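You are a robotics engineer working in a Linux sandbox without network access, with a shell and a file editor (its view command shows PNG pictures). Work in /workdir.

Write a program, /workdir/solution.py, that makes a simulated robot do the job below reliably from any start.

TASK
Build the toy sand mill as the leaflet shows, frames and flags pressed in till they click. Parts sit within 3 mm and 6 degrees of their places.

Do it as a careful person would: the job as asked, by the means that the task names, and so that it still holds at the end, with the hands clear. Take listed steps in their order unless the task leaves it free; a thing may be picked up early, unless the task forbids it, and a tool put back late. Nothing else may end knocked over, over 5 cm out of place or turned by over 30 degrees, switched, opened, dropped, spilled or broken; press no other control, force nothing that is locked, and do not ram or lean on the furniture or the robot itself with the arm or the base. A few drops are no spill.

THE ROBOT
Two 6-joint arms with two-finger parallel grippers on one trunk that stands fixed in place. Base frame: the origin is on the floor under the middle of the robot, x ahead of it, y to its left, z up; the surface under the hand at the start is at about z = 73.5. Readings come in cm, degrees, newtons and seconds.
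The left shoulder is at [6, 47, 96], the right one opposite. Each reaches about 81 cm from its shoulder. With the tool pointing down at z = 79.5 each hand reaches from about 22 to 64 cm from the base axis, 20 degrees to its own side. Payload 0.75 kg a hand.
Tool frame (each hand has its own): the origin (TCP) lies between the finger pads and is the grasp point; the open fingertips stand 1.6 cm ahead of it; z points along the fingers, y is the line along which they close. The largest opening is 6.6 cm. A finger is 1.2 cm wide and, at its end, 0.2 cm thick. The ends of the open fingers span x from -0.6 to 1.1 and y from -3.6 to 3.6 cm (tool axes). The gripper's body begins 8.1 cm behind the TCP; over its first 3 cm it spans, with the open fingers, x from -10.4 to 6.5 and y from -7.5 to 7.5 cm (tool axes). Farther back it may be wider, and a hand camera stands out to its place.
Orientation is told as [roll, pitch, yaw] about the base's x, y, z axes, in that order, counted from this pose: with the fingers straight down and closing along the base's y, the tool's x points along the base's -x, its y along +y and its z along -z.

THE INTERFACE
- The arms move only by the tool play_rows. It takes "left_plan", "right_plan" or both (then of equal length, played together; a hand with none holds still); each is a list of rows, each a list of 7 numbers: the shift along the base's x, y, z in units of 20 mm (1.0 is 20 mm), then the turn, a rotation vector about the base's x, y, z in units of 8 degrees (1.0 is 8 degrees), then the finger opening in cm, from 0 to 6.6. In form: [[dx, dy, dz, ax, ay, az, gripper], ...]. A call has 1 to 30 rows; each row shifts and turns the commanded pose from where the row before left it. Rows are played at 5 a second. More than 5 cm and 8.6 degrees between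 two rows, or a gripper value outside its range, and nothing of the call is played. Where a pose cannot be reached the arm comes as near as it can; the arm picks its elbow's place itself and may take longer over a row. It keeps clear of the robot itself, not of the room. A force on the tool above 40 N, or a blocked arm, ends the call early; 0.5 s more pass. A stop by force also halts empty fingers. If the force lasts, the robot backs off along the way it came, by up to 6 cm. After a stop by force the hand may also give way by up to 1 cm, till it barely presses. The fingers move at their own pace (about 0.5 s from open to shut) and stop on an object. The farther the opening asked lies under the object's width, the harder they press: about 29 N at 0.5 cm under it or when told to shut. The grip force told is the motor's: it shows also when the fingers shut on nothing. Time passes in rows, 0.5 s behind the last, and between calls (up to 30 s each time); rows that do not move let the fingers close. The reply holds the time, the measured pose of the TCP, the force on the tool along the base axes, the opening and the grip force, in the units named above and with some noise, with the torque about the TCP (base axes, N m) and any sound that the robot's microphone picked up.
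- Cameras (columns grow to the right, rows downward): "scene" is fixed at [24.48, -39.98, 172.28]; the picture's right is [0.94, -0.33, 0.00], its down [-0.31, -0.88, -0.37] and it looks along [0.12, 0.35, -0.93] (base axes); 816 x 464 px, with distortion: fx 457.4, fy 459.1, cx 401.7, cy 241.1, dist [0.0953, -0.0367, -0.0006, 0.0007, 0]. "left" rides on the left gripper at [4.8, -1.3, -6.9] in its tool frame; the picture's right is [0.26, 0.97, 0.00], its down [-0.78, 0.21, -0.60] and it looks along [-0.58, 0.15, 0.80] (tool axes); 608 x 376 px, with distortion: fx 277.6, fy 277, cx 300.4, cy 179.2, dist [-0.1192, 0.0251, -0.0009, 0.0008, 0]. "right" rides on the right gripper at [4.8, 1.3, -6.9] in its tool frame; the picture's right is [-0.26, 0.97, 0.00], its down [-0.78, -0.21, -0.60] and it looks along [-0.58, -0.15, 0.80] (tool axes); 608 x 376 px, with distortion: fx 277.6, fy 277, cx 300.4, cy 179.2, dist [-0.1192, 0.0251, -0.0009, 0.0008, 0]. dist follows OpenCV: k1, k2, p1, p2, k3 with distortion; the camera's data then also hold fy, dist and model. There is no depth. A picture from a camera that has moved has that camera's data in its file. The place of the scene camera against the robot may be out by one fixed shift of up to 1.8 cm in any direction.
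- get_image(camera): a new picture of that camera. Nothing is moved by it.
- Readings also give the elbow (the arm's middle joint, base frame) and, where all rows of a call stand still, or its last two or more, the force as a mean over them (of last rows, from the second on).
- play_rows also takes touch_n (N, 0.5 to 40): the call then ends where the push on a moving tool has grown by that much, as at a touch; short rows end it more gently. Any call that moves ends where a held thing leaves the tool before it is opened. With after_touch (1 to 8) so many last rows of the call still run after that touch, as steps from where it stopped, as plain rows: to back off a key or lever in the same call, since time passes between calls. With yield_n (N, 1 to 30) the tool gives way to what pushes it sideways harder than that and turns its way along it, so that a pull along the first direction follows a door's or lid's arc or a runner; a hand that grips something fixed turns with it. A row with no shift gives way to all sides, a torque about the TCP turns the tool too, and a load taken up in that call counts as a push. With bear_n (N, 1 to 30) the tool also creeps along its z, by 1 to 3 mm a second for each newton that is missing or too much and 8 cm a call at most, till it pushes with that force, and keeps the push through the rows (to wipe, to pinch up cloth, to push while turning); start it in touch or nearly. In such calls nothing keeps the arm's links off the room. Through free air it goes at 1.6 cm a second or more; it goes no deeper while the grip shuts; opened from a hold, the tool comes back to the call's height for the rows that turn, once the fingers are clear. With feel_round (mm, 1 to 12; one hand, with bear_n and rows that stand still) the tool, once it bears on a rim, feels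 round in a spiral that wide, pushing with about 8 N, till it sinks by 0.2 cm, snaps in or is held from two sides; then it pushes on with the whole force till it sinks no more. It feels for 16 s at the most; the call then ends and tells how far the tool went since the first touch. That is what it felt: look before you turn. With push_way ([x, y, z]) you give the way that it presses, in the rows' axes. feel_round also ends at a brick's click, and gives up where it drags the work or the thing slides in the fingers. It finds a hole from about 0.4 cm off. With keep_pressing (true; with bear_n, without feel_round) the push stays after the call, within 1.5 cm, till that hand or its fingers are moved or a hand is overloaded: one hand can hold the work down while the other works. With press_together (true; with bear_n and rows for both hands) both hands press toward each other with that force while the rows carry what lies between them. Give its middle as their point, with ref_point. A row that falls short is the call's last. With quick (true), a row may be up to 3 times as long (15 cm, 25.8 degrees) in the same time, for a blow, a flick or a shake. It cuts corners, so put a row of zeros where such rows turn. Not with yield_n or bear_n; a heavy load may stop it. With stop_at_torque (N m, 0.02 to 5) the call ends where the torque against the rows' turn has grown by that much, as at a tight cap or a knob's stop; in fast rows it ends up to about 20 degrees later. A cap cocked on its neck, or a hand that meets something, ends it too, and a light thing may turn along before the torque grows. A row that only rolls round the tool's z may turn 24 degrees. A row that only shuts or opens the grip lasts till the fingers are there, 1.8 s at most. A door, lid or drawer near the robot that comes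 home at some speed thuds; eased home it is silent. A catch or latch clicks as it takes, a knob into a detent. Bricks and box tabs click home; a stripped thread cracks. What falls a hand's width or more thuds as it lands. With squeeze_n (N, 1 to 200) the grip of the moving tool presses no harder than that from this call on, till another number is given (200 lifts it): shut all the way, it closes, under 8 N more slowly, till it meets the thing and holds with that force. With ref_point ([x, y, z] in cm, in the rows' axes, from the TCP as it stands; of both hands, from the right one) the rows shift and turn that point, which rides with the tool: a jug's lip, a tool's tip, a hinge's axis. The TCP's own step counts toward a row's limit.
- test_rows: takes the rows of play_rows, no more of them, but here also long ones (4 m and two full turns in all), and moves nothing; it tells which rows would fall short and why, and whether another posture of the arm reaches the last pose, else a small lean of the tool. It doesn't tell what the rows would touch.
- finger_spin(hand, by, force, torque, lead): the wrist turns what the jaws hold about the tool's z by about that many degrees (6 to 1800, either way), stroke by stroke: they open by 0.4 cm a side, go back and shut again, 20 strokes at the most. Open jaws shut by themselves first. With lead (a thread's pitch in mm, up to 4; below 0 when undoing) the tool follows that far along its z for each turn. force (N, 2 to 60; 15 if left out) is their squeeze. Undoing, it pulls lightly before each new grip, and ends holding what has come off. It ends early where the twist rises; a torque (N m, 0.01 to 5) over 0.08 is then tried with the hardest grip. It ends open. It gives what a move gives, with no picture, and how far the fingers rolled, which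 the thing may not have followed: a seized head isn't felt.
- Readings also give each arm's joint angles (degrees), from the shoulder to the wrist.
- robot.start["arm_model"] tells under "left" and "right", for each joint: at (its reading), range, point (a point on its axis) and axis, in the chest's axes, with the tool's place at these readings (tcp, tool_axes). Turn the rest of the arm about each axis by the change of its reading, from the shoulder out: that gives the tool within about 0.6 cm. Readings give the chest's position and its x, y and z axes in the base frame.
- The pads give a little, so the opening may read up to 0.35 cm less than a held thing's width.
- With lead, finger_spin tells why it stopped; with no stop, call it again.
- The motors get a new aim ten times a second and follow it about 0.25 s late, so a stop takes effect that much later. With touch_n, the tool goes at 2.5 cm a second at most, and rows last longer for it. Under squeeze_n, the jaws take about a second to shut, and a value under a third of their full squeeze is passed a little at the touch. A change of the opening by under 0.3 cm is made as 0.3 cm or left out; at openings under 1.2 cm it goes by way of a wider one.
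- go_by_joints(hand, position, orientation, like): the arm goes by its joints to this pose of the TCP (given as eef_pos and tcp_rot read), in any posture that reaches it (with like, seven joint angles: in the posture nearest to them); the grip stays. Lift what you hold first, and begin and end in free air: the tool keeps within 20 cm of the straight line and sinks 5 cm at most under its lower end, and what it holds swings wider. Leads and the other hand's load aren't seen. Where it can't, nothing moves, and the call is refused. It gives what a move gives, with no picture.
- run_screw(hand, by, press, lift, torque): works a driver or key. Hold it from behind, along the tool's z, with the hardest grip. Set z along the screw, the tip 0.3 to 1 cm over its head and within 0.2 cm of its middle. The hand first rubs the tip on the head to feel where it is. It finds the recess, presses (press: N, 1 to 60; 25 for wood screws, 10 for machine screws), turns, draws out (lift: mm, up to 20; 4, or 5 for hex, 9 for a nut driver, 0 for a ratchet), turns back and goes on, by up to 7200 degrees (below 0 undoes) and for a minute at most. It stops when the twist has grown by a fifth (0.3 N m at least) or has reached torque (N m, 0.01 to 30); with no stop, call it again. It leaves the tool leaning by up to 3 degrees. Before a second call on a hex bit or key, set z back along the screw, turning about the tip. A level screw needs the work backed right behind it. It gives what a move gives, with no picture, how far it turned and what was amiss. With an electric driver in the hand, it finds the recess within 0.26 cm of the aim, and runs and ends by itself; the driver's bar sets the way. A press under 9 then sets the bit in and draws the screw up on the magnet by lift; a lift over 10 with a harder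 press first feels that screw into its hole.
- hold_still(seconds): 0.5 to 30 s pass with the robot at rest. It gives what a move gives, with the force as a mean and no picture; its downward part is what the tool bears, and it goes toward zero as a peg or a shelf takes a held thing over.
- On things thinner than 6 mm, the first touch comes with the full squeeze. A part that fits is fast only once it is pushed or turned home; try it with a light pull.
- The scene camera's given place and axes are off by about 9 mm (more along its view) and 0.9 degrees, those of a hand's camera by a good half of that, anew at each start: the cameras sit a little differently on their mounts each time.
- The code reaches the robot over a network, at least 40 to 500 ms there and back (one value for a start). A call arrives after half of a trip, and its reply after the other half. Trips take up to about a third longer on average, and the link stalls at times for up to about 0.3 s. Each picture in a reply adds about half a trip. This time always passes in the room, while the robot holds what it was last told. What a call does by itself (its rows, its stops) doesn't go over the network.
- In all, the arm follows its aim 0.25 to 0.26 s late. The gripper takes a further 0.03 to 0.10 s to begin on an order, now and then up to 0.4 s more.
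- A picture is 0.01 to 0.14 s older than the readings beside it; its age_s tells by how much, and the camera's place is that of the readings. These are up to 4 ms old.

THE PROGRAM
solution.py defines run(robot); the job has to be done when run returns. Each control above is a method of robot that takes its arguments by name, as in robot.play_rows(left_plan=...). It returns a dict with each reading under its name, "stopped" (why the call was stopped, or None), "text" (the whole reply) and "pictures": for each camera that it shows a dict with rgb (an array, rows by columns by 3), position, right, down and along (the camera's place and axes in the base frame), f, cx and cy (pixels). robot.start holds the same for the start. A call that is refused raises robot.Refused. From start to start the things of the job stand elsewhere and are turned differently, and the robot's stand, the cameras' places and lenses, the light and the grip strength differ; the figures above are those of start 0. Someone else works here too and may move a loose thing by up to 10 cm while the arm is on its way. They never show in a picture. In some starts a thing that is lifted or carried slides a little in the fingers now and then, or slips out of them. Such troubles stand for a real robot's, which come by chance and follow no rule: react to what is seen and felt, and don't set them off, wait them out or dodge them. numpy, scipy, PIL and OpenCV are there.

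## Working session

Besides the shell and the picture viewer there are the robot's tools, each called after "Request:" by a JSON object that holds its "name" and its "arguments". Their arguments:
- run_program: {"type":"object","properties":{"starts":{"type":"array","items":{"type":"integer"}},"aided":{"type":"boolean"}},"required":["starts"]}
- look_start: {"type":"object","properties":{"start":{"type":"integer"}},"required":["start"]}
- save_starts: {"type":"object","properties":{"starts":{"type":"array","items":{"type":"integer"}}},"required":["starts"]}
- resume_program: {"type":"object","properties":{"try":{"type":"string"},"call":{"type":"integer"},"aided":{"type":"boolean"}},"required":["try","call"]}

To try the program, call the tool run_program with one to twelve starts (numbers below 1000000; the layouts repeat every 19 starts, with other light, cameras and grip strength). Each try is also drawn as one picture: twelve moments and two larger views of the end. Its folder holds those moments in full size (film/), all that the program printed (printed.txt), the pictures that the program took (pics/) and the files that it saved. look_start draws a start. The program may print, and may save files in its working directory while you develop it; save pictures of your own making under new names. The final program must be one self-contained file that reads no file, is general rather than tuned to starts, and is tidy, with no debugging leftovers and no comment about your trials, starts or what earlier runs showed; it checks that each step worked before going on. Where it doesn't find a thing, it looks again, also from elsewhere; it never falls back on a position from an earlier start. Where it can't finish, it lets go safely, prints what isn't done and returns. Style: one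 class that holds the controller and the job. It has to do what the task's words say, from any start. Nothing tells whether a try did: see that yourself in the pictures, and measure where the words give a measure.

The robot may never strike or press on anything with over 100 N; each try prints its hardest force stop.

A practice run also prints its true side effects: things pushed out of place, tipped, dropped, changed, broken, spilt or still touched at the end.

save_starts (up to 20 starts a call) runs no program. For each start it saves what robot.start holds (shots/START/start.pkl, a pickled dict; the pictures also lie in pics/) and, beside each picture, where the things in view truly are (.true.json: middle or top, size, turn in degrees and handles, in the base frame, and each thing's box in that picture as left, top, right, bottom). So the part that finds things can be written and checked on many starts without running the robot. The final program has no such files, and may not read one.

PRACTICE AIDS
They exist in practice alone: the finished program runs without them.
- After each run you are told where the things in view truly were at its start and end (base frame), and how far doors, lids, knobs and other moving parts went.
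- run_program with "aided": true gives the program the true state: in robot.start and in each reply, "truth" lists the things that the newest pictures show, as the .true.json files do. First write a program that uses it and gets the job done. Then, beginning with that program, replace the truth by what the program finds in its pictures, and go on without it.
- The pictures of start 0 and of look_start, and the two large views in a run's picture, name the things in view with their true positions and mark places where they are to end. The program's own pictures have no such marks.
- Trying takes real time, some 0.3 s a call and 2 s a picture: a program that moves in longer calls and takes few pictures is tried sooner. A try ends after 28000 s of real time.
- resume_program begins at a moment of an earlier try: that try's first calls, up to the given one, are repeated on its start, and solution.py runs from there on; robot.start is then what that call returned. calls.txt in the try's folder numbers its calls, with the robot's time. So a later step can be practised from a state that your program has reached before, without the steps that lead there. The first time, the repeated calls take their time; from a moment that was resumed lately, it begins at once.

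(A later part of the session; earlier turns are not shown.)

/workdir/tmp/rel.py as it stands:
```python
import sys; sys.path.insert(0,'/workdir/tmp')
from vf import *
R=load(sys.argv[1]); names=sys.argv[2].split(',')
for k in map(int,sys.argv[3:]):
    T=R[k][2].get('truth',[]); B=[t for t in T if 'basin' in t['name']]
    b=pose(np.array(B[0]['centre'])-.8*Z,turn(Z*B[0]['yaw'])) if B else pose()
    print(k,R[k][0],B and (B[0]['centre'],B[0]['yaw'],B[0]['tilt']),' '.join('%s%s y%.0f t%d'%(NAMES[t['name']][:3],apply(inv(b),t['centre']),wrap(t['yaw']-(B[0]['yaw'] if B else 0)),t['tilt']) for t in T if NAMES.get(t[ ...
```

```bash
cd /workdir && cat src/e_vision.py; cat devwrap.py | head -150
```

```text
# ------------------------------------------------------------------------------------ vision

# Hue, its tolerance and the least saturation of each plastic, after white balance.
HUES = {"pink": (333, 14, 0.22), "red": (358, 11, 0.40), "orange": (19, 6.5, 0.55), "yellow": (48, 8.5, 0.52),
        "blue": (219, 14, 0.38), "purple": (272, 22, 0.28), "wood": (31, 11, 0.22)}
# The same for glossy faces, which take on some of the colour of what they mirror.
GLEAMS = {"pink": (330, 45, 0.2), "red": (346, 24, 0.3), "orange": (26, 16, 0.62), "yellow": (55, 13, 0.42),
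          "purple": (282, 38, 0.2)}
ALIKE = {"pink": ("pink", "red"), "red": ("pink", "red")}
PLASTICS = "pink", "red", "orange", "yellow", "green", "blue", "purple"


def soft(value, width):
    return np.clip(0.5 + value / width, 0, 1)


def white_of(rgb):
    """Colour of the brightest neutral surfaces in a picture."""
    pixels = cv2.blur(rgb, (3, 3))[::2, ::2].reshape(-1, 3).astype(np.float32)
    pixels = pixels[pixels.min(1) > 0.72 * pixels.max(1)]
    pixels = pixels[pixels.max(1) < 253]
    return np.median(pixels[pixels[:, 0] >= np.percentile(pixels[:, 0], 88)], 0)


def make_view(picture, white, camera_pose):
    """A white-balanced picture with its lens and its pose.  Large black areas are hands, and blocked."""
    image = picture["rgb"].astype(np.float32) / white.astype(np.float32)
    view = SimpleNamespace(
        image=image, hsv=cv2.cvtColor(cv2.GaussianBlur(image, (0, 0), 0.7), cv2.COLOR_RGB2HSV), masks={},
        pose=camera_pose, stiffness=None, size=np.array(image.shape[1::-1]),
        focal=np.array([picture["f"], picture.get("fy", picture["f"])]),
        centre=np.array([picture["cx"], picture["cy"]]), lens=np.array(picture.get("dist", np.zeros(5)), float))
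    black = (colour_mask(view, "black") > 0.5) & (view.hsv[..., 1] < 0.45)
    view.blocked = cv2.dilate(cv2.erode(black.astype(np.float32), np.ones((7, 7))), np.ones((9, 9)))
    return view


def finger_pixels(view, tool, width):
    """The pixels that a hand's fingers cover."""
    canvas = np.zeros_like(view.blocked)
    for side in (-1, 1):
        rings = [apply(inv(view.pose) @ tool, finger_ring(back, side, width)) for back in range(8)]
        for corners in map(np.vstack, zip(rings, rings[1:])):
            if corners[:, 2].min() > 1:
                cv2.fillConvexPoly(canvas, cv2.convexHull(np.round(project(view, corners)).astype(np.int32)), 1)
    return canvas


def add_hands(view, own, tools, widths):
    """Blocks all fingers in a view.  What they hide is known in depth, so only their outline is unsure."""
    pixels = {hand: finger_pixels(view, tools[hand], widths[hand]) for hand in SIDE}
    inner = [cv2.erode(pixels[hand], np.ones((7, 7) if hand == own else (9, 9))) for hand in SIDE]
    view.blocked = np.maximum(view.blocked, cv2.dilate(np.maximum(*pixels.values()), np.ones((5, 5))))
    view.unsure = view.blocked * (1 - np.maximum(*inner))
    view.screens = [screen_of(finger_mesh(widths[hand], (7.6, 5.5, 0)), inv(view.pose) @ tools[hand])
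                    for hand in SIDE if pixels[hand].any()]
    view.tools = tools


def hue_mask(view, middle, tolerance, least):
    hue, saturation, value = cv2.split(view.hsv)
    return (soft(tolerance - np.abs(wrap(hue - middle)), 3) * soft(saturation - least, 0.12)
            * soft(saturation * value - 0.08, 0.04))


def colour_mask(view, colour, pure=False):
    """How much each pixel looks like this colour, from 0 to 1.  That of white goes with the brightness."""
    if (colour, pure) not in view.masks:
        _, saturation, value = cv2.split(view.hsv)
        if colour == "black":
            mask = soft(0.38 - value, 0.08) * soft(0.10 - saturation * value, 0.03)
        elif colour == "white":
            mask = soft(0.22 - saturation, 0.1) * np.maximum(value - 0.3, 0) / 0.6
        elif colour == "green":
            red, green, blue = cv2.split(cv2.GaussianBlur(view.image, (0, 0), 0.7) + 0.02)
            mask = (soft(0.76 - (red + blue) / 2 / green, 0.2) * soft(green / red - 0.97, 0.1)
                    * soft(green / blue - 1.15, 0.1))
        else:
            mask = hue_mask(view, *HUES[colour])
            if colour in GLEAMS and not pure:
                mask = np.maximum(mask, hue_mask(view, *GLEAMS[colour]))
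        view.masks[colour, pure] = mask.astype(np.float32)
    return view.masks[colour, pure]


def project(view, points):
    """Pixels of points that are given in the camera's own axes."""
    xy = np.clip(points[..., :2] / np.maximum(points[..., 2:], 0.1), -3, 3)
    x, y = xy[..., 0], xy[..., 1]
    k1, k2, p1, p2, k3 = view.lens
    r2 = x * x + y * y
    gain = np.maximum(1 + r2 * (k1 + r2 * (k2 + r2 * k3)), 0.6)
    bent = np.stack([x * gain + 2 * p1 * x * y + p2 * (r2 + 2 * x * x),
                     y * gain + 2 * p2 * x * y + p1 * (r2 + 2 * y * y)], -1)
    return bent * view.focal + view.centre


def pixels_of(view, points):
    return project(view, apply(inv(view.pose), points))


def sample(image, pixels):
    """Values of an image at an array of pixels that has two or three axes."""
    grid = np.ascontiguousarray(pixels if pixels.ndim == 3 else pixels[None], np.float32)
    if not grid.size:
        return np.zeros(pixels.shape[:-1] + image.shape[2:], np.float32)
    values = cv2.remap(image, grid, None, cv2.INTER_LINEAR, borderMode=cv2.BORDER_REPLICATE)
    return values if pixels.ndim == 3 else values[0]


def in_picture(view, pixels, margin=4):
    return ((pixels > margin) & (pixels < view.size - 1 - margin)).all(-1)


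def screen_of(shape, relative):
    """The faces of a mesh that are turned to the camera, made ready for `behind`."""
    front = ((inv(relative)[:3, 3] - shape.anchors) * shape.normals).sum(1) > 0
    corners = apply(relative, shape.triangles[front[shape.owners]])
    sides = np.cross(np.roll(corners, -1, 1), np.roll(corners, -2, 1))
    volume = (sides[:, 0] * corners[:, 0]).sum(1)
    keep = np.abs(volume) > 1e-6
    flat = (corners[..., :2] / np.maximum(corners[..., 2:], 0.1)).reshape(-1, 2)
    return SimpleNamespace(
        front=front, low=flat.min(0, initial=9), high=flat.max(0, initial=-9),
        signs=-np.sign(volume[keep]).astype(np.float32),
        sides=(sides[keep] / volume[keep, None, None]).transpose(1, 0, 2).astype(np.float32))


def behind(screen, points):
    """Which of these points, in the camera's axes, the screen hides."""
    flat = points[:, :2] / np.maximum(points[:, 2:], 0.1)
    near = np.flatnonzero(((flat > screen.low) & (flat < screen.high)).all(1))
    hidden = np.zeros(len(points), bool)
    a, b, c = screen.sides @ points[near].T.astype(np.float32)
    hidden[near] = screen.signs @ ((a > 0) & (b > 0) & (c > 0) & (a + b + c > 1.003)) > 0.5
    return hidden


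def visible_edges(view, parts, spacing=4.0):
    """For each part, points on the edges that the camera sees, in the part's own axes."""
    relatives = [inv(view.pose) @ place_of(part, view) for part in parts]
    screens = [screen_of(part.kind.mesh, relative) for part, relative in zip(parts, relatives)]
    cores = [screen_of(part.kind.core, relative) for part, relative in zip(parts, relatives) if part.kind.core]
    found = []
    for part, relative, screen in zip(parts, relatives, screens):
        shape = part.kind.mesh
        first, second = screen.front[shape.first], screen.front[shape.second]
        edges = np.flatnonzero((first != second) & shape.convex | first & second & shape.sharp)
        start = np.where(first[edges, None], shape.start[edges], shape.end[edges])
        run = np.where(first[edges, None], shape.end[edges], shape.start[edges]) - start
        ends = project(view, apply(relative, np.array([start, start + run])))
        length = np.minimum(norm(ends[1] - ends[0], axis=1), 600) + 1e-9
        total = np.cumsum(length)
        marks = np.arange(spacing / 2, length.sum() - 1e-6, spacing)
        index = np.searchsorted(total, marks)
        points = start[index] + run[index] * (1 - (total[index] - marks) / length[index])[:, None]
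        along, rim = unit(run[index]), (first != second)[edges][index]
        seen = apply(relative, points)
        pixels = project(view, seen)
        keep = np.flatnonzero((seen[:, 2] > 2) & in_picture(view, pixels) & (sample(view.unsure, pixels) < 0.5))
        for other in screens + cores + view.screens:
            keep = keep[~behind(other, seen[keep])]
        points, along, rim, seen = points[keep], along[keep], rim[keep], seen[keep]
        beside = 30 * (seen + unit(np.cross(seen, along @ relative[:3, :3].T)) * seen[:, 2:] * 2.5 / view.focal[0])
        outline = rim.copy()
        for other, cover in zip(parts, screens):
            if other.kind.colour in ALIKE.get(part.kind.colour, (part.kind.colour,)):
                outline[outline] = ~behind(cover, beside[outline])
        if part.kind.core:
            outline[outline] = ~behind(screen_of(part.kind.core, relative), beside[outline])
        found.append(SimpleNamespace(part=part, points=points, along=along, rim=rim, outline=outline))
    return found


def edge_pixels(view, part, points, along):
    """Pixels of edge points and the edges' outward normals in the picture."""
    relative = inv(view.pose) @ place_of(part, view)
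    pixels = project(view, apply(relative, points))
    tangent = unit(project(view, apply(relative, points + 0.01 * along)) - pixels)
    return pixels, np.c_[-tangent[:, 1], tangent[:, 0]]


def best_peak(response, steps, reach):
    """Place and height of each row's best local maximum, nearer ones preferred."""
    left, middle, right = response[:, :-2], response[:, 1:-1], response[:, 2:]
    steps = steps[1:-1]
    merit = np.where((middle >= left) & (middle > right), middle, 0) * np.exp(-0.7 * (steps / reach) ** 2)
    rows, best = np.arange(len(merit)), merit.argmax(1)
    a, b, c = left[rows, best], middle[rows, best], right[rows, best]
    fraction = np.clip(0.5 * (a - c) / np.minimum(a - 2 * b + c, -1e-9), -0.5, 0.5)
    return steps[best] + fraction * (steps[1] - steps[0]), np.where(merit[rows, best] > 0, b, 0)


def colour_steps(view, colour, pixels, normals, reach):
    """Distance along each normal to where the part's colour ends, with a weight."""
    steps = np.arange(-reach - 3.0, reach + 4.0)
    line = pixels[:, None] + normals[:, None] * steps[:, None]
    mask = sample(colour_mask(view, colour), line)
    beyond = np.maximum(mask, sample(view.unsure, line))
    response = 0.6 * (mask[:, 1:-3] - beyond[:, 3:-1]) + 0.4 * (mask[:, :-4] - beyond[:, 4:])
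    distance, height = best_peak(response, steps[2:-2], reach)
    return distance, soft(height - 0.4, 0.4)


def sharp_steps(view, colour, pixels, normals, rim, reach):
    """Distance along each normal to the nearest clear edge on the part's colour, with a weight."""
    steps = np.arange(-reach - 1.0, reach + 1.1, 0.5)
    line = pixels[:, None] + normals[:, None] * steps[:, None]
    tangents = np.c_[normals[:, 1], -normals[:, 0]][:, None]
    colours = sum(sample(view.image, line + k * tangents) for k in (-1.2, 0, 1.2)) / 3
    colours = cv2.GaussianBlur(colours, (5, 1), 0.9, borderType=cv2.BORDER_REPLICATE)
    distance, height = best_peak(norm(colours[:, 2:] - colours[:, :-2], axis=2), steps[1:-1], reach)
    mask = colour_mask(view, colour)
    inner, outer = (pixels + normals * (distance[:, None] + k) for k in (-2.0, 2.0))
    belongs = np.maximum(sample(mask, inner), sample(mask, outer) * ~rim)
    return distance, soft(belongs - 0.35, 0.4) * soft(height - 0.055, 0.07) * np.where(rim, 1.0, 0.6)


def loosen(each, shift, rotation, prior=None):
    """Frees a view or a part for the next fit, with these spreads, each one number or three."""
    each.prior = each.pose if prior is None else prior
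    each.stiffness = np.diag(1 / np.r_[np.broadcast_to(shift, 3), np.broadcast_to(rotation, 3)] ** 2)


def measure(view, edges, reach):
    """Where the picture shows the edges of one part.  What is very near the camera is measured in larger pixels."""
    part = edges.part
    by_colour = reach > 4 and part.kind.colour != "white"
    pick = edges.outline if by_colour else np.ones(len(edges.points), bool)
    points = edges.points[pick]
    if not len(points):
        return None
    pixels, normals = edge_pixels(view, part, points, edges.along[pick])
    zoom = np.maximum(7 / apply(inv(view.pose) @ place_of(part, view), points)[:, 2:], 1)
    if by_colour:
        distance, weight = colour_steps(view, part.kind.colour, pixels, zoom * normals, reach)
    else:
        distance, weight = sharp_steps(view, part.kind.colour, pixels, zoom * normals, edges.rim[pick], reach)
    return SimpleNamespace(view=view, part=part, points=points, normals=normals / zoom, weight=weight, error=distance,
                           outline=edges.outline[pick], target=pixels + zoom * normals * distance[:, None])


def adjust(free, matches, scale):
    """One robust Gauss-Newton step for the free poses.  Returns their information matrix."""
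    slot = {id(each): slice(6 * k, 6 * k + 6) for k, each in enumerate(free)}
    matrix, vector = np.zeros((6 * len(free), 6 * len(free))), np.zeros(6 * len(free))
    for each in free:
        matrix[slot[id(each)], slot[id(each)]] = each.stiffness
        vector[slot[id(each)]] = each.stiffness @ offset(each.pose, each.prior)
    for match in matches:
        view, part = match.view, match.part
        world = apply(place_of(part, view), match.points)
        pixels = pixels_of(view, world[None] + np.vstack([0 * Z, 0.01 * np.eye(3)])[:, None])
        slope = ((pixels[1:] - pixels[0]) * match.normals).sum(2).T / 0.01
        match.error = ((match.target - pixels[0]) * match.normals).sum(1)
        weight = match.weight / (1 + (match.error / scale) ** 2) ** 2 / scale ** 2
        blocks = []
        for each, outer, sign in ((part, carrier_of(part, view), 1), (part.base, pose(), 1), (view, pose(), -1)):
            if id(each) in slot:
                lever = np.radians(np.cross(world - (outer @ each.pose)[:3, 3], slope))
                blocks.append((slot[id(each)], sign * np.c_[slope @ outer[:3, :3], lever @ outer[:3, :3]]))
        for rows, a in blocks:
            vector[rows] += a.T @ (weight * match.error)
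            for columns, b in blocks:
                matrix[rows, columns] += a.T @ (weight[:, None] * b)
    step = np.linalg.solve(matrix, vector)
    for each in free:
        each.pose = moved(each.pose, *step[slot[id(each)]].reshape(2, 3))
    return matrix


def fit(views, parts, reaches=(12, 7, 4, 2.5, 2), spacing=4.0):
    """Moves the loosened views and parts till the meshes' edges lie on those in the pictures.

    Leaves in each view and part `support`, the count of its outline points that were found, `score`,
    their share, and `detail`, a like measure for the inner edges.  The loosened ones also get
    `spread`, the covariance of their pose.
    """
    free = [each for each in (*views, *parts) if each.stiffness is not None]
    for reach in reaches:
        matches = [measure(view, edges, reach) for view in views for edges in visible_edges(view, parts, spacing)]
        matches = [match for match in matches if match]
        for factor in (1.0, 0.7, 0.55):
            matrix = adjust(free, matches, reach * factor)
    spread = np.linalg.inv(matrix)
    for k, each in enumerate(free):
        each.spread, each.stiffness = spread[6 * k:6 * k + 6, 6 * k:6 * k + 6], None
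    for each in (*views, *parts):
        own = [match for match in matches if match.view is each or match.part is each]
        found = np.concatenate([[]] + [(m.weight > 0.3) & (np.abs(m.error) < 1.2) for m in own])
        outline = np.concatenate([[]] + [m.outline for m in own])
        each.support = found @ outline
        each.score, each.detail = np.array([each.support, (found - 0.3) @ (1 - outline)]) / max(outline.sum(), 8)


def best_shift(view, edge_sets, reach):
    """The shift in pixels that lays the outlines best on their colours."""
    steps = np.arange(-reach, reach + 1, 2.0)
    shifts = np.stack(np.meshgrid(steps, steps), -1).reshape(-1, 1, 2)
    merit = np.zeros(len(shifts))
    for edges in edge_sets:
        pick = edges.outline
        pixels, normals = edge_pixels(view, edges.part, edges.points[pick], edges.along[pick])
        mask = colour_mask(view, edges.part.kind.colour)
        merit += (sample(mask, shifts + pixels - 3 * normals) - sample(mask, shifts + pixels + 3 * normals)).sum(1)
    return shifts[((merit + 1) * (1 - 0.15 * (norm(shifts[:, 0], axis=1) / max(reach, 1)) ** 2)).argmax(), 0]



class Rec:
    "records every call; pictures stay in pics/"
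    def __init__(s,robot):
        s.r=robot; s.start=robot.start; s.Refused=robot.Refused; s.n=0; s.pics=0; s.f=open('rec.pkl','wb'); s.truth={}
        pickle.dump(('start',{},robot.start),s.f)
    def __getattr__(s,name):
        def call(**kw):
            o=getattr(s.r,name)(**kw); s.n+=1
            if name=='get_image': s.pics+=1; s.seen=o.get('truth',[])
            pickle.dump((name,kw,dict(o,pictures={c:{k:v for k,v in p.items() if k!='rgb'} for c,p in (o.get('pictures') or {}).items()})),s.f); s.f.flush()
            return o
        return call

import traceback,io
class KP(pickle.Pickler):
    def persistent_id(s,o):
        if isinstance(o,NS) and KINDS.get(getattr(o,'name',None)) is o: return o.name
class KU(pickle.Unpickler):
    def persistent_load(s,n): return KINDS[n]
LOG=None
def log(*a): print(*a,file=LOG or sys.stdout,flush=True)
def ps(p): return '%s %s'%(p[:3,3].round(2),turn_of(p).round(1))
def ts(t): return '%s yaw%.0f tilt%.0f roll%.0f'%(t[:3,3].round(1),wrap(heading(t[:,1])-90),np.degrees(np.arctan2(-t[2,0],-t[2,2])),np.degrees(np.arcsin(t[2,1])))
_fit=fit; DEV=NS(b=None,f=None,n=0,quiet=0)
def fit(views,parts,*a):
    b=DEV.b; keep=b and not DEV.quiet and all(hasattr(v,'pic') for v in views)
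    if keep:
        lite=[NS(**{k:x for k,x in vars(v).items() if k not in('image','hsv','masks','blocked','unsure','screens')}) for v in views]
        KP(DEV.f).dump((b.robot.n,lite,parts,a)); DEV.f.flush(); before=[x.pose for x in (parts[-1],parts[0],views[0])]
    _fit(views,parts,*a)
    if keep:
        p=parts[-1]; log('  fit#%d'%DEV.n,p.kind.name,'held' if p.base and p.base.hand else '','s%.2f n%d'%(p.score,p.support),offset(before[0],p.pose),*(('| base s%.2f'%parts[0].score,offset(before[1],parts[0].pose)) if len(parts)>1 else ()),'| views',np.array([v.score for v in views])); DEV.n+=1
_search=search
def search(*a):
    DEV.quiet+=1
    try: p=_search(*a)
    finally: DEV.quiet-=1
    if DEV.b and len(a[0])>1: log('  search',a[1].name,p and ('m%.2f d%.2f'%(p.merit,p.detail),middle_of(p),round(angle(p.pose[:3,2],Z))))
    return p
STD=('stops so far','time','left_','right_','chest','left joints','right joints')
class Dev(MillBuilder):
    def __init__(s,robot):
        global LOG
        LOG=open('log.txt','w'); super().__init__(Rec(robot)); DEV.b=s; DEV.f=open('fits.pkl','wb'); s.k=0; s.notes=[]
    def at(s): return '[%d t%.0f cpu%.0f]'%(s.robot.n,s.reply['time'],time.process_time())
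    def look(s,arm,picture=None):
        v=super().look(arm,picture)
        if picture is None: v.pic=s.robot.pics-1; v.widths={h:a.width for h,a in s.arms.items()}; v.first=v.pose
        return v
    def take_in(s,r):
        super().take_in(r); x=[l for l in r['text'].split('\n') if not l.startswith(STD)]
        if x and s.robot.n: log('  !!',s.at(),x)
    def save(s,tag):
        f=open('state_%s.pkl'%tag,'wb'); KP(f).dump({k:v for k,v in vars(s).items() if k!='robot'}); f.close()
    def plan(s,part,goal):
        s.save('plan%d'%s.robot.n); o=super().plan(part,goal)
        log(' plan',s.at(),part.kind.name,middle_of(part),o[0].hand,ts(o[2]),'w',o[1].width,'direct' if o[3] is goal else 'via '+ps(o[3].pose)); return o
    def play(s,arm,c):
        super().play(arm,c)
        if getattr(s,'trace',None): log('     at',apply(arm.pose,s.trace[1])-apply(*s.trace))
    def lower(s,arm,part,home):
        s.trace=(home,apply(part.pose,part.kind.foot))
        try: o=super().lower(arm,part,home)
        finally: s.trace=None
        log('  lower',s.at(),o,offset(arm.pose,home)[3:])
        if not o: s.notes.append('%d:miss'%s.k)
        return o
    def press(s,*a):
        o=super().press(*a)
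        if not o: s.notes.append('%d:noclick'%s.k)
        return o
    def pick(s,part,goal):
        o=super().pick(part,goal); log(' picked',s.at(),'w',o[0].width,'m%.2f'%part.merit,offset(inv(o[0].hold.tool),nearest_twin(part.kind,part.pose,inv(o[0].hold.tool)))); return o
    def sits(s,*a):
        o=super().sits(*a)
        if not o: s.report('redo')
        return o
    def report(s,x):
        log('MISHAP',s.at(),x); s.notes.append('%d:%s'%(s.k,x))
    def travel(s,arm,tool):
        super().travel(arm,tool); e=offset(arm.pose,tool); log('  travel',s.at(),arm.hand[0],ts(tool),'q',arm.q.round(),'err %.1f %.1f'%(norm(e[:3]),norm(e[3:])))
    def route(s,arm,tool):
        o=super().route(arm,tool)
        if not o[1]: log('   route not clear',arm.hand[0],ts(tool))
        return o
    def nudge(s,arm,*a):
        e=super().nudge(arm,*a); getattr(s,'trace',None) or log('    nudge',e); return e
    def push(s,arm,q,point,force,*a):
        super().push(arm,q,point,force,*a); log('   push',s.at(),force,apply(arm.pose@inv(forward(arm.hand,q)),point)-point,offset(forward(arm.hand,q),arm.pose),s.reply[arm.hand+'_wrist_force'],'w',arm.width)
    def place(s,arm,part,site):
        try: return super().place(arm,part,site)
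        finally: log(' placed',s.at(),part.kind.name,misfit(part.kind,place_of(part),s.site_pose(site)),ps(part.pose),s.true(part.kind.name))
    def true(s,name):
        T=getattr(s.robot,'seen',[]); B=[t for t in T if 'basin' in t['name']]; P=[t for t in T if NAMES.get(t['name'])==name]
        if not B: return 'ABS '+' '.join('%s y%.0f t%d'%(t['centre'],t['yaw'],t['tilt']) for t in P)
        b=pose(np.array(B[0]['centre'])-.8*Z,turn(Z*B[0]['yaw']))
        return 'TRUE '+' '.join('%s y%.0f t%d'%(apply(inv(b),t['centre']),wrap(t['yaw']-B[0]['yaw']),t['tilt']) for t in P)+' basin %s %s'%(B[0]['centre'],B[0]['yaw'])
    def do_step(s,*a):
        s.save('step%d'%s.k); log('STEP',s.k,a[0].name,s.at())
        try: super().do_step(*a)
        except RuntimeError as e:
            if a[0].name not in ('flag','cup','yellow wheel','purple wheel'): raise
            s.report('GIVEN UP'); s.free_hands()
            for t in [t for t in s.things if t.kind is a[0] and t.seat is None][:1]: s.things=[x for x in s.things if x is not t]
        s.k+=1
    def set_basin(s):
        s.save('basin'); log('BASIN',s.at(),[a.bias for a in s.arms.values()]); super().set_basin()
```

Request:
{"name": "run_program", "arguments": {"starts": [10,18,19,34,35,39,40,41,44], "aided": true}}

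```text
start 10: the program ran to its end; ended at 1027 s after 684 calls; force stops 0; side effects: none; picture: runs/023_start10/film.png
truly, at the start (base frame, cm): blue mill basin middle [41.3, 5.4, 74.3], turned 19.0 degrees; pink catch cup middle [39.4, 28.1, 75.3], turned -16.0 degrees; large yellow wheel middle [30.0, -17.7, 78.1], turned -90.0 degrees; green mill deck middle [31.2, 43.1, 74.6], turned 19.0 degrees; small purple wheel middle [39.5, -17.7, 77.4], turned -90.0 degrees; white mill deck middle [47.6, 45.6, 74.1], turned 171.0 degrees; red mill funnel middle [37.6, -32.5, 76.9], turned -94.0 degrees; yellow mill sieve middle [47.8, -39.0, 74.8], turned -99.0 degrees; tall red frame middle [47.2, 36.9, 79.6], turned -91.0 degrees; tall red frame middle [47.0, 25.4, 79.6], turned -91.0 degrees; short orange frame middle [47.1, 31.1, 78.5], turned -91.0 degrees; short orange frame middle [46.8, 19.6, 78.5], turned -91.0 degrees; green flag middle [54.4, -28.8, 74.4], turned 117.0 degrees; green flag middle [34.7, -26.9, 74.8], turned 37.0 degrees; wheel board middle [39.5, -22.5, 76.0], turned -90.0 degrees; frame board middle [38.0, 28.5, 74.5], turned -91.0 degrees
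truly, at the end (base frame, cm): blue mill basin middle [34.8, 0.9, 74.3], turned -45.0 degrees; pink catch cup middle [34.8, 0.9, 74.8], turned -32.0 degrees; large yellow wheel middle [34.8, 0.9, 79.3], turned -46.0 degrees; green mill deck middle [34.7, 0.9, 83.7], turned -45.0 degrees; small purple wheel middle [34.7, 0.9, 87.2], turned -46.0 degrees; white mill deck middle [34.7, 0.8, 90.7], turned 135.0 degrees; red mill funnel middle [34.7, 0.8, 92.8], turned 70.0 degrees; yellow mill sieve middle [34.7, 0.8, 96.0], turned 35.0 degrees; tall red frame middle [37.7, -2.1, 79.1], turned -45.0 degrees; tall red frame middle [31.8, 3.9, 79.1], turned -46.0 degrees; short orange frame middle [37.7, -2.1, 87.2], turned -45.0 degrees; short orange frame middle [31.8, 3.9, 87.2], turned -45.0 degrees; green flag middle [38.3, -2.9, 94.7], turned -45.0 degrees; green flag middle [32.4, 3.1, 94.7], turned -46.0 degrees; frame board middle [38.0, 28.5, 74.5], turned -91.0 degrees; wheel board middle [39.5, -22.5, 76.0], turned -90.0 degrees
[684 t1027 cpu259] 5:miss; 9:miss; 10:the flag cannot be taken to its place from where it seems to lie

start 18: the program ran to its end; ended at 1097 s after 782 calls; force stops 0; side effects: none; picture: runs/023_start18/film.png
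truly, at the start (base frame, cm): blue mill basin middle [49.3, 0.4, 74.3], turned -100.0 degrees; pink catch cup middle [34.6, 15.6, 75.3], turned 154.0 degrees; large yellow wheel middle [30.1, -22.6, 78.1], turned -89.0 degrees; green mill deck middle [27.4, 29.4, 75.0], turned -89.0 degrees; small purple wheel middle [39.6, -22.5, 77.4], turned -89.0 degrees; white mill deck middle [35.2, 39.8, 74.7], turned -86.0 degrees; red mill funnel middle [32.5, -43.7, 76.0], turned 177.0 degrees; yellow mill sieve middle [45.8, -40.6, 75.4], turned -48.0 degrees; tall red frame middle [46.3, 34.0, 79.6], turned -89.0 degrees; tall red frame middle [46.5, 22.4, 79.6], turned -89.0 degrees; short orange frame middle [46.4, 28.2, 78.5], turned -89.0 degrees; short orange frame middle [46.6, 16.6, 78.5], turned -89.0 degrees; green flag middle [56.5, -36.6, 73.9], turned -166.0 degrees; green flag middle [45.8, -32.4, 74.8], turned 172.0 degrees; wheel board middle [39.6, -27.3, 76.0], turned -89.0 degrees; frame board middle [37.5, 25.1, 74.5], turned -89.0 degrees
truly, at the end (base frame, cm): blue mill basin middle [35.1, -4.0, 74.3], turned -45.0 degrees; pink catch cup middle [35.2, -4.1, 74.8], turned -148.0 degrees; large yellow wheel middle [35.1, -4.0, 79.3], turned -46.0 degrees; green mill deck middle [35.1, -4.0, 83.7], turned -46.0 degrees; small purple wheel middle [35.1, -4.0, 87.2], turned -46.0 degrees; white mill deck middle [35.1, -3.9, 90.7], turned 134.0 degrees; red mill funnel middle [35.1, -3.8, 92.8], turned -96.0 degrees; yellow mill sieve middle [35.1, -3.8, 96.0], turned -7.0 degrees; tall red frame middle [38.0, -7.0, 79.1], turned -46.0 degrees; tall red frame middle [32.1, -1.1, 79.1], turned -45.0 degrees; short orange frame middle [38.0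, -7.0, 87.2], turned -46.0 degrees; short orange frame middle [32.1, -1.0, 87.2], turned -46.0 degrees; green flag middle [32.8, -1.6, 94.7], turned -46.0 degrees; green flag middle [38.7, -7.6, 94.7], turned -46.0 degrees; wheel board middle [39.7, -27.3, 76.0], turned -89.0 degrees; frame board middle [37.5, 25.1, 74.5], turned -89.0 degrees
[782 t1097 cpu215] 7:miss; 9:miss; 9:miss; 9:miss; 9:miss; 9:miss; 9:miss; 10:miss; 10:miss; 10:miss; 10:miss

start 19: the program ran to its end; ended at 1106 s after 711 calls; force stops 0; side effects: none; picture: runs/023_start19/film.png
truly, at the start (base frame, cm): blue mill basin middle [46.7, -7.2, 74.3], turned -16.0 degrees; pink catch cup middle [42.4, 12.7, 75.3], turned -171.0 degrees; large yellow wheel middle [34.6, -27.7, 78.1], turned -90.0 degrees; green mill deck middle [31.9, 24.0, 75.0], turned 103.0 degrees; small purple wheel middle [44.1, -27.7, 77.4], turned -90.0 degrees; white mill deck middle [44.1, 29.7, 75.0], turned -95.0 degrees; red mill funnel middle [35.5, -39.5, 77.2], turned -90.0 degrees; yellow mill sieve middle [48.2, -40.4, 75.7], turned 5.0 degrees; tall red frame middle [53.0, 27.2, 79.6], turned -90.0 degrees; tall red frame middle [53.0, 15.6, 79.6], turned -90.0 degrees; short orange frame middle [53.0, 21.4, 78.5], turned -90.0 degrees; short orange frame middle [53.0, 9.8, 78.5], turned -90.0 degrees; green flag middle [58.4, -36.1, 74.5], turned 7.0 degrees; green flag middle [42.8, -44.5, 74.4], turned 34.0 degrees; wheel board middle [44.0, -32.5, 76.0], turned -90.0 degrees; frame board middle [44.0, 18.5, 74.5], turned -90.0 degrees
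truly, at the end (base frame, cm): blue mill basin middle [35.3, -5.5, 74.3], turned -46.0 degrees; pink catch cup middle [35.2, -5.4, 74.8], turned 171.0 degrees; large yellow wheel middle [35.3, -5.4, 79.3], turned -46.0 degrees; green mill deck middle [35.3, -5.5, 83.7], turned 135.0 degrees; small purple wheel middle [35.2, -5.4, 87.2], turned -45.0 degrees; white mill deck middle [35.3, -5.5, 90.7], turned -45.0 degrees; red mill funnel middle [35.2, -5.6, 92.8], turned -1.0 degrees; yellow mill sieve middle [35.2, -5.5, 96.0], turned 105.0 degrees; tall red frame middle [38.2, -8.5, 79.1], turned -46.0 degrees; tall red frame middle [32.3, -2.4, 79.1], turned -46.0 degrees; short orange frame middle [38.3, -8.5, 87.2], turned -45.0 degrees; short orange frame middle [32.3, -2.5, 87.2], turned -45.0 degrees; green flag middle [33.0, -3.3, 94.7], turned -46.0 degrees; green flag middle [39.0, -9.2, 94.7], turned -44.0 degrees; wheel board middle [43.9, -32.6, 76.0], turned -90.0 degrees; frame board middle [44.0, 18.5, 74.5], turned -90.0 degrees
[711 t1105 cpu224] 0:the basin slipped out of the fingers; 2:the red frame cannot be taken to its place from where it seems to lie; 2:miss; 4:the left arm stopped short: stopped in row 5 (left hand): the held thing left the tool; the commanded pose is now the measured one; 7:miss; 9:miss

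start 34: the program ran to its end; ended at 1063 s after 611 calls; force stops 0; side effects: none; picture: runs/023_start34/film.png
truly, at the start (base frame, cm): blue mill basin middle [44.9, -0.9, 74.3], turned 116.0 degrees; pink catch cup middle [38.5, 14.5, 75.3], turned -88.0 degrees; large yellow wheel middle [34.6, -22.7, 78.1], turned -90.0 degrees; green mill deck middle [39.3, 34.7, 75.0], turned -65.0 degrees; small purple wheel middle [44.1, -22.7, 77.4], turned -90.0 degrees; white mill deck middle [54.3, 39.9, 74.1], turned -5.0 degrees; red mill funnel middle [35.5, -34.5, 77.2], turned -90.0 degrees; yellow mill sieve middle [36.5, -44.0, 74.8], turned -40.0 degrees; tall red frame middle [53.0, 32.2, 79.6], turned -90.0 degrees; tall red frame middle [53.0, 20.6, 79.6], turned -90.0 degrees; short orange frame middle [53.0, 26.4, 78.5], turned -90.0 degrees; short orange frame middle [53.0, 14.8, 78.5], turned -90.0 degrees; green flag middle [62.9, -25.0, 73.9], turned 33.0 degrees; green flag middle [45.3, -35.2, 74.8], turned -112.0 degrees; frame board middle [44.0, 23.5, 74.5], turned -90.0 degrees; wheel board middle [44.0, -27.5, 76.0], turned -90.0 degrees
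truly, at the end (base frame, cm): blue mill basin middle [34.1, -4.0, 74.3], turned -46.0 degrees; pink catch cup middle [34.1, -4.0, 74.8], turned -120.0 degrees; large yellow wheel middle [34.2, -3.9, 79.3], turned -46.0 degrees; green mill deck middle [34.1, -3.9, 83.7], turned -46.0 degrees; small purple wheel middle [34.1, -3.9, 87.2], turned -46.0 degrees; white mill deck middle [34.1, -4.0, 90.7], turned -46.0 degrees; red mill funnel middle [34.1, -3.9, 92.8], turned -10.0 degrees; yellow mill sieve middle [34.1, -4.0, 96.0], turned 64.0 degrees; tall red frame middle [37.0, -7.0, 79.1], turned -46.0 degrees; tall red frame middle [31.2, -0.9, 79.1], turned -46.0 degrees; short orange frame middle [37.0, -7.0, 87.2], turned -46.0 degrees; short orange frame middle [31.2, -0.9, 87.2], turned -46.0 degrees; green flag middle [31.9, -1.7, 94.7], turned -46.0 degrees; green flag middle [37.7, -7.7, 94.7], turned -47.0 degrees; wheel board middle [44.0, -27.5, 76.0], turned -90.0 degrees; frame board middle [44.0, 23.5, 74.5], turned -90.0 degrees
[611 t1062 cpu189]

start 35: the program ran to its end; ended at 1081 s after 700 calls; force stops 0; side effects: none; picture: runs/023_start35/film.png
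truly, at the start (base frame, cm): blue mill basin middle [47.0, -2.7, 74.3], turned 145.0 degrees; pink catch cup middle [37.4, 14.8, 75.3], turned 145.0 degrees; large yellow wheel middle [35.5, -22.6, 78.1], turned -89.0 degrees; green mill deck middle [33.9, 38.8, 74.8], turned -68.0 degrees; small purple wheel middle [45.0, -22.4, 77.4], turned -89.0 degrees; white mill deck middle [45.2, 32.4, 75.0], turned 105.0 degrees; red mill funnel middle [37.0, -38.7, 76.9], turned -173.0 degrees; yellow mill sieve middle [50.2, -44.0, 74.8], turned -100.0 degrees; tall red frame middle [52.9, 32.9, 79.6], turned -93.0 degrees; tall red frame middle [52.3, 21.4, 79.6], turned -93.0 degrees; short orange frame middle [52.6, 27.2, 78.5], turned -93.0 degrees; short orange frame middle [52.1, 15.6, 78.5], turned -93.0 degrees; green flag middle [62.1, -38.9, 73.9], turned 176.0 degrees; green flag middle [46.4, -31.5, 74.8], turned -117.0 degrees; wheel board middle [45.1, -27.2, 76.0], turned -89.0 degrees; frame board middle [43.5, 24.7, 74.5], turned -93.0 degrees
truly, at the end (base frame, cm): blue mill basin middle [35.1, -4.6, 74.3], turned -45.0 degrees; pink catch cup middle [35.1, -4.6, 74.8], turned 154.0 degrees; large yellow wheel middle [35.0, -4.6, 79.3], turned -45.0 degrees; green mill deck middle [35.1, -4.5, 83.7], turned 134.0 degrees; small purple wheel middle [34.9, -4.5, 87.2], turned -46.0 degrees; white mill deck middle [35.0, -4.5, 90.7], turned 134.0 degrees; red mill funnel middle [35.0, -4.4, 92.8], turned -86.0 degrees; yellow mill sieve middle [35.0, -4.4, 96.0], turned 4.0 degrees; tall red frame middle [38.0, -7.6, 79.1], turned -45.0 degrees; tall red frame middle [32.1, -1.6, 79.1], turned -45.0 degrees; short orange frame middle [38.0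, -7.5, 87.2], turned -45.0 degrees; short orange frame middle [32.1, -1.5, 87.2], turned -46.0 degrees; green flag middle [32.8, -2.2, 94.7], turned -46.0 degrees; green flag middle [38.7, -8.2, 94.7], turned -46.0 degrees; wheel board middle [45.1, -27.2, 76.0], turned -89.0 degrees; frame board middle [43.5, 24.7, 74.5], turned -93.0 degrees
[700 t1081 cpu249] 10:the flag was not caught by the fingers

start 39: the program ran to its end; ended at 983 s after 659 calls; force stops 0; side effects: none; picture: runs/023_start39/film.png
truly, at the start (base frame, cm): blue mill basin middle [49.7, -7.0, 74.3], turned -28.0 degrees; pink catch cup middle [45.9, 7.3, 75.3], turned 28.0 degrees; large yellow wheel middle [40.3, -26.7, 78.1], turned -93.0 degrees; green mill deck middle [38.9, 18.4, 75.0], turned 139.0 degrees; small purple wheel middle [49.8, -27.2, 77.4], turned -93.0 degrees; white mill deck middle [50.5, 26.0, 75.0], turned -99.0 degrees; red mill funnel middle [40.6, -38.5, 77.2], turned -93.0 degrees; yellow mill sieve middle [59.1, -43.2, 75.7], turned 49.0 degrees; tall red frame middle [58.0, 27.2, 79.6], turned -90.0 degrees; tall red frame middle [58.0, 15.6, 79.6], turned -90.0 degrees; short orange frame middle [58.0, 21.4, 78.5], turned -90.0 degrees; short orange frame middle [58.0, 9.8, 78.5], turned -90.0 degrees; green flag middle [64.2, -31.4, 74.8], turned -176.0 degrees; green flag middle [48.1, -50.0, 73.9], turned -139.0 degrees; wheel board middle [49.5, -32.0, 76.0], turned -93.0 degrees; frame board middle [49.0, 18.5, 74.5], turned -90.0 degrees
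truly, at the end (base frame, cm): blue mill basin middle [36.9, -4.9, 74.3], turned -45.0 degrees; pink catch cup middle [36.8, -4.8, 74.8], turned -24.0 degrees; large yellow wheel middle [36.8, -4.9, 79.3], turned -46.0 degrees; green mill deck middle [36.9, -4.9, 83.7], turned 135.0 degrees; small purple wheel middle [36.8, -4.8, 87.2], turned -45.0 degrees; white mill deck middle [36.9, -4.9, 90.7], turned -44.0 degrees; red mill funnel middle [36.9, -4.9, 92.8], turned -7.0 degrees; yellow mill sieve middle [36.8, -4.9, 96.0], turned -142.0 degrees; tall red frame middle [39.8, -7.8, 79.1], turned -45.0 degrees; tall red frame middle [33.9, -1.9, 79.1], turned -45.0 degrees; short orange frame middle [33.9, -1.9, 87.2], turned -45.0 degrees; short orange frame middle [39.9, -7.8, 87.2], turned -45.0 degrees; green flag middle [34.6, -2.7, 94.7], turned -45.0 degrees; green flag middle [40.6, -8.5, 94.7], turned -44.0 degrees; wheel board middle [49.5, -32.0, 76.0], turned -93.0 degrees; frame board middle [49.0, 18.5, 74.5], turned -90.0 degrees
[659 t983 cpu235] 10:the flag looks different each time; 10:miss

start 40: the program ran to its end; ended at 1009 s after 628 calls; force stops 0; side effects: none; picture: runs/023_start40/film.png
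truly, at the start (base frame, cm): blue mill basin middle [44.5, -6.4, 74.3], turned 162.0 degrees; pink catch cup middle [33.0, 9.0, 75.3], turned 155.0 degrees; large yellow wheel middle [33.0, -30.3, 78.1], turned -84.0 degrees; green mill deck middle [31.7, 23.7, 75.0], turned -93.0 degrees; small purple wheel middle [42.5, -29.4, 77.4], turned -84.0 degrees; white mill deck middle [40.7, 23.2, 75.0], turned -93.0 degrees; red mill funnel middle [53.6, -46.7, 76.0], turned -107.0 degrees; yellow mill sieve middle [41.0, -47.9, 75.3], turned -84.0 degrees; tall red frame middle [50.9, 26.8, 79.6], turned -93.0 degrees; tall red frame middle [50.2, 15.2, 79.6], turned -93.0 degrees; short orange frame middle [50.5, 21.0, 78.5], turned -93.0 degrees; short orange frame middle [49.9, 9.4, 78.5], turned -93.0 degrees; green flag middle [55.8, -22.4, 74.3], turned 36.0 degrees; green flag middle [49.8, -35.4, 74.8], turned -172.0 degrees; wheel board middle [42.9, -34.2, 76.0], turned -84.0 degrees; frame board middle [41.4, 18.7, 74.5], turned -93.0 degrees
truly, at the end (base frame, cm): blue mill basin middle [35.6, -5.1, 74.3], turned -45.0 degrees; pink catch cup middle [35.6, -5.1, 74.8], turned -175.0 degrees; large yellow wheel middle [35.6, -5.1, 79.3], turned -45.0 degrees; green mill deck middle [35.6, -5.1, 83.7], turned -45.0 degrees; small purple wheel middle [35.7, -5.1, 87.2], turned -45.0 degrees; white mill deck middle [35.6, -5.0, 90.7], turned -44.0 degrees; red mill funnel middle [35.7, -5.1, 92.8], turned 56.0 degrees; yellow mill sieve middle [35.7, -5.1, 96.0], turned -8.0 degrees; tall red frame middle [38.6, -8.1, 79.1], turned -45.0 degrees; tall red frame middle [32.6, -2.1, 79.1], turned -45.0 degrees; short orange frame middle [38.6, -8.0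, 87.2], turned -45.0 degrees; short orange frame middle [32.6, -2.1, 87.2], turned -45.0 degrees; green flag middle [33.3, -2.8, 94.7], turned -44.0 degrees; green flag middle [39.3, -8.7, 94.7], turned -45.0 degrees; wheel board middle [42.7, -34.2, 76.0], turned -84.0 degrees; frame board middle [41.4, 18.7, 74.5], turned -93.0 degrees
[628 t1009 cpu224]

start 41: the program ran to its end; ended at 1122 s after 684 calls; force stops 0; side effects: none; picture: runs/023_start41/film.png
truly, at the start (base frame, cm): blue mill basin middle [47.7, 3.9, 74.3], turned 29.0 degrees; pink catch cup middle [31.2, 21.0, 75.3], turned -144.0 degrees; large yellow wheel middle [34.6, -17.7, 78.1], turned -90.0 degrees; green mill deck middle [33.4, 32.3, 75.0], turned -48.0 degrees; small purple wheel middle [44.1, -17.7, 77.4], turned -90.0 degrees; white mill deck middle [43.0, 33.0, 75.0], turned -90.0 degrees; red mill funnel middle [47.6, -38.1, 76.0], turned 115.0 degrees; yellow mill sieve middle [38.3, -34.6, 75.6], turned 122.0 degrees; tall red frame middle [53.0, 37.2, 79.6], turned -90.0 degrees; tall red frame middle [53.0, 25.6, 79.6], turned -90.0 degrees; short orange frame middle [53.0, 31.4, 78.5], turned -90.0 degrees; short orange frame middle [53.0, 19.8, 78.5], turned -90.0 degrees; green flag middle [54.8, -13.4, 74.7], turned -178.0 degrees; green flag middle [53.3, -29.9, 74.8], turned 108.0 degrees; frame board middle [44.0, 28.5, 74.5], turned -90.0 degrees; wheel board middle [44.0, -22.5, 76.0], turned -90.0 degrees
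truly, at the end (base frame, cm): blue mill basin middle [35.5, 0.5, 74.3], turned -45.0 degrees; pink catch cup middle [35.6, 0.5, 74.8], turned -90.0 degrees; large yellow wheel middle [35.5, 0.5, 79.3], turned -46.0 degrees; green mill deck middle [35.5, 0.5, 83.7], turned -45.0 degrees; small purple wheel middle [35.5, 0.5, 87.2], turned -44.0 degrees; white mill deck middle [35.5, 0.4, 90.7], turned -45.0 degrees; red mill funnel middle [35.5, 0.4, 92.8], turned -138.0 degrees; yellow mill sieve middle [35.5, 0.4, 96.0], turned -62.0 degrees; tall red frame middle [38.5, -2.5, 79.1], turned -45.0 degrees; tall red frame middle [32.6, 3.5, 79.1], turned -45.0 degrees; short orange frame middle [38.5, -2.5, 87.2], turned -45.0 degrees; short orange frame middle [32.5, 3.4, 87.2], turned -45.0 degrees; green flag middle [33.2, 2.6, 94.7], turned -45.0 degrees; green flag middle [39.2, -3.2, 94.7], turned -45.0 degrees; frame board middle [44.0, 28.5, 74.5], turned -90.0 degrees; wheel board middle [44.0, -22.5, 76.0], turned -90.0 degrees
[684 t1121 cpu209] 10:miss

start 44: the program ran to its end; ended at 1155 s after 830 calls; force stops 0; side effects: none; picture: runs/023_start44/film.png
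truly, at the start (base frame, cm): blue mill basin middle [42.0, -1.7, 74.3], turned 64.0 degrees; pink catch cup middle [33.7, 14.3, 75.3], turned 150.0 degrees; large yellow wheel middle [29.6, -22.7, 78.1], turned -90.0 degrees; green mill deck middle [47.6, 40.5, 74.6], turned 88.0 degrees; small purple wheel middle [39.1, -22.7, 77.4], turned -90.0 degrees; white mill deck middle [35.9, 31.6, 75.0], turned -47.0 degrees; red mill funnel middle [31.8, -40.7, 76.0], turned 93.0 degrees; yellow mill sieve middle [42.3, -43.9, 74.8], turned -122.0 degrees; tall red frame middle [48.0, 32.2, 79.6], turned -90.0 degrees; tall red frame middle [48.0, 20.6, 79.6], turned -90.0 degrees; short orange frame middle [48.0, 26.4, 78.5], turned -90.0 degrees; short orange frame middle [48.0, 14.8, 78.5], turned -90.0 degrees; green flag middle [61.6, -30.8, 73.9], turned -88.0 degrees; green flag middle [42.9, -32.2, 74.8], turned -108.0 degrees; wheel board middle [39.0, -27.5, 76.0], turned -90.0 degrees; frame board middle [39.0, 23.5, 74.5], turned -90.0 degrees
truly, at the end (base frame, cm): blue mill basin middle [35.0, -4.2, 74.3], turned -46.0 degrees; pink catch cup middle [35.0, -4.2, 74.8], turned 89.0 degrees; large yellow wheel middle [35.0, -4.3, 79.3], turned -46.0 degrees; green mill deck middle [35.0, -4.3, 83.7], turned -46.0 degrees; small purple wheel middle [35.0, -4.3, 87.2], turned -47.0 degrees; white mill deck middle [35.0, -4.4, 90.7], turned -46.0 degrees; red mill funnel middle [35.0, -4.4, 92.8], turned 170.0 degrees; yellow mill sieve middle [35.0, -4.4, 96.0], turned -19.0 degrees; tall red frame middle [32.1, -1.2, 79.1], turned -46.0 degrees; tall red frame middle [38.0, -7.2, 79.1], turned -46.0 degrees; short orange frame middle [37.9, -7.3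, 87.2], turned -46.0 degrees; short orange frame middle [32.1, -1.2, 87.2], turned -46.0 degrees; green flag middle [38.6, -8.1, 94.7], turned -46.0 degrees; green flag middle [32.8, -2.0, 94.7], turned -48.0 degrees; wheel board middle [39.0, -27.5, 76.0], turned -90.0 degrees; frame board middle [39.0, 23.5, 74.5], turned -90.0 degrees
[830 t1154 cpu236] 7:miss; 7:miss; 7:miss; 7:miss; 7:miss; 7:miss; 7:miss; 7:the purple wheel does not go in
```

```bash
cd /workdir; cp -r src tmp/src_v7; sort -k2 -n tmp/mon.txt | tail -2; for d in runs/023_*; do echo "$d snaps $(grep -o 'snap' $d/log.txt | wc -l) pops $(grep -c 'pop' $d/log.txt) thud $(grep -c thud $d/log.txt)"; done; grep -h '!!' runs/023_*/log.txt | grep -v snap | cut -c1-220 | head -20; for r in runs/023_*; do python tmp/rel.py $(basename $r) 2>&1 | tail -15 | cut -c1-150; break; done
```

```text
07:00:22 2098 18 15 241 15 249 15 14 249 251 15 247 14 236 15 246 15 247 15 246  7.15
07:03:25 2111 18 15 242 15 246 15 14 241 253 15 249 14 249 15 248 15 236 15 251  9.07
runs/023_start10 snaps 6 pops 0 thud 0
runs/023_start18 snaps 6 pops 0 thud 0
runs/023_start19 snaps 6 pops 0 thud 0
runs/023_start34 snaps 6 pops 0 thud 0
runs/023_start35 snaps 6 pops 0 thud 0
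runs/023_start39 snaps 6 pops 0 thud 0
runs/023_start40 snaps 6 pops 0 thud 0
runs/023_start41 snaps 6 pops 0 thud 0
runs/023_start44 snaps 6 pops 0 thud 0
  !! [259 t400 cpu129] ['stopped in row 5 (left hand): the held thing left the tool; the commanded pose is now the measured one']
Traceback (most recent call last):
  File "/workdir/tmp/rel.py", line 3, in <module>
    R=load(sys.argv[1]); names=sys.argv[2].split(',')
                               ~~~~~~~~^^^
IndexError: list index out of range
```

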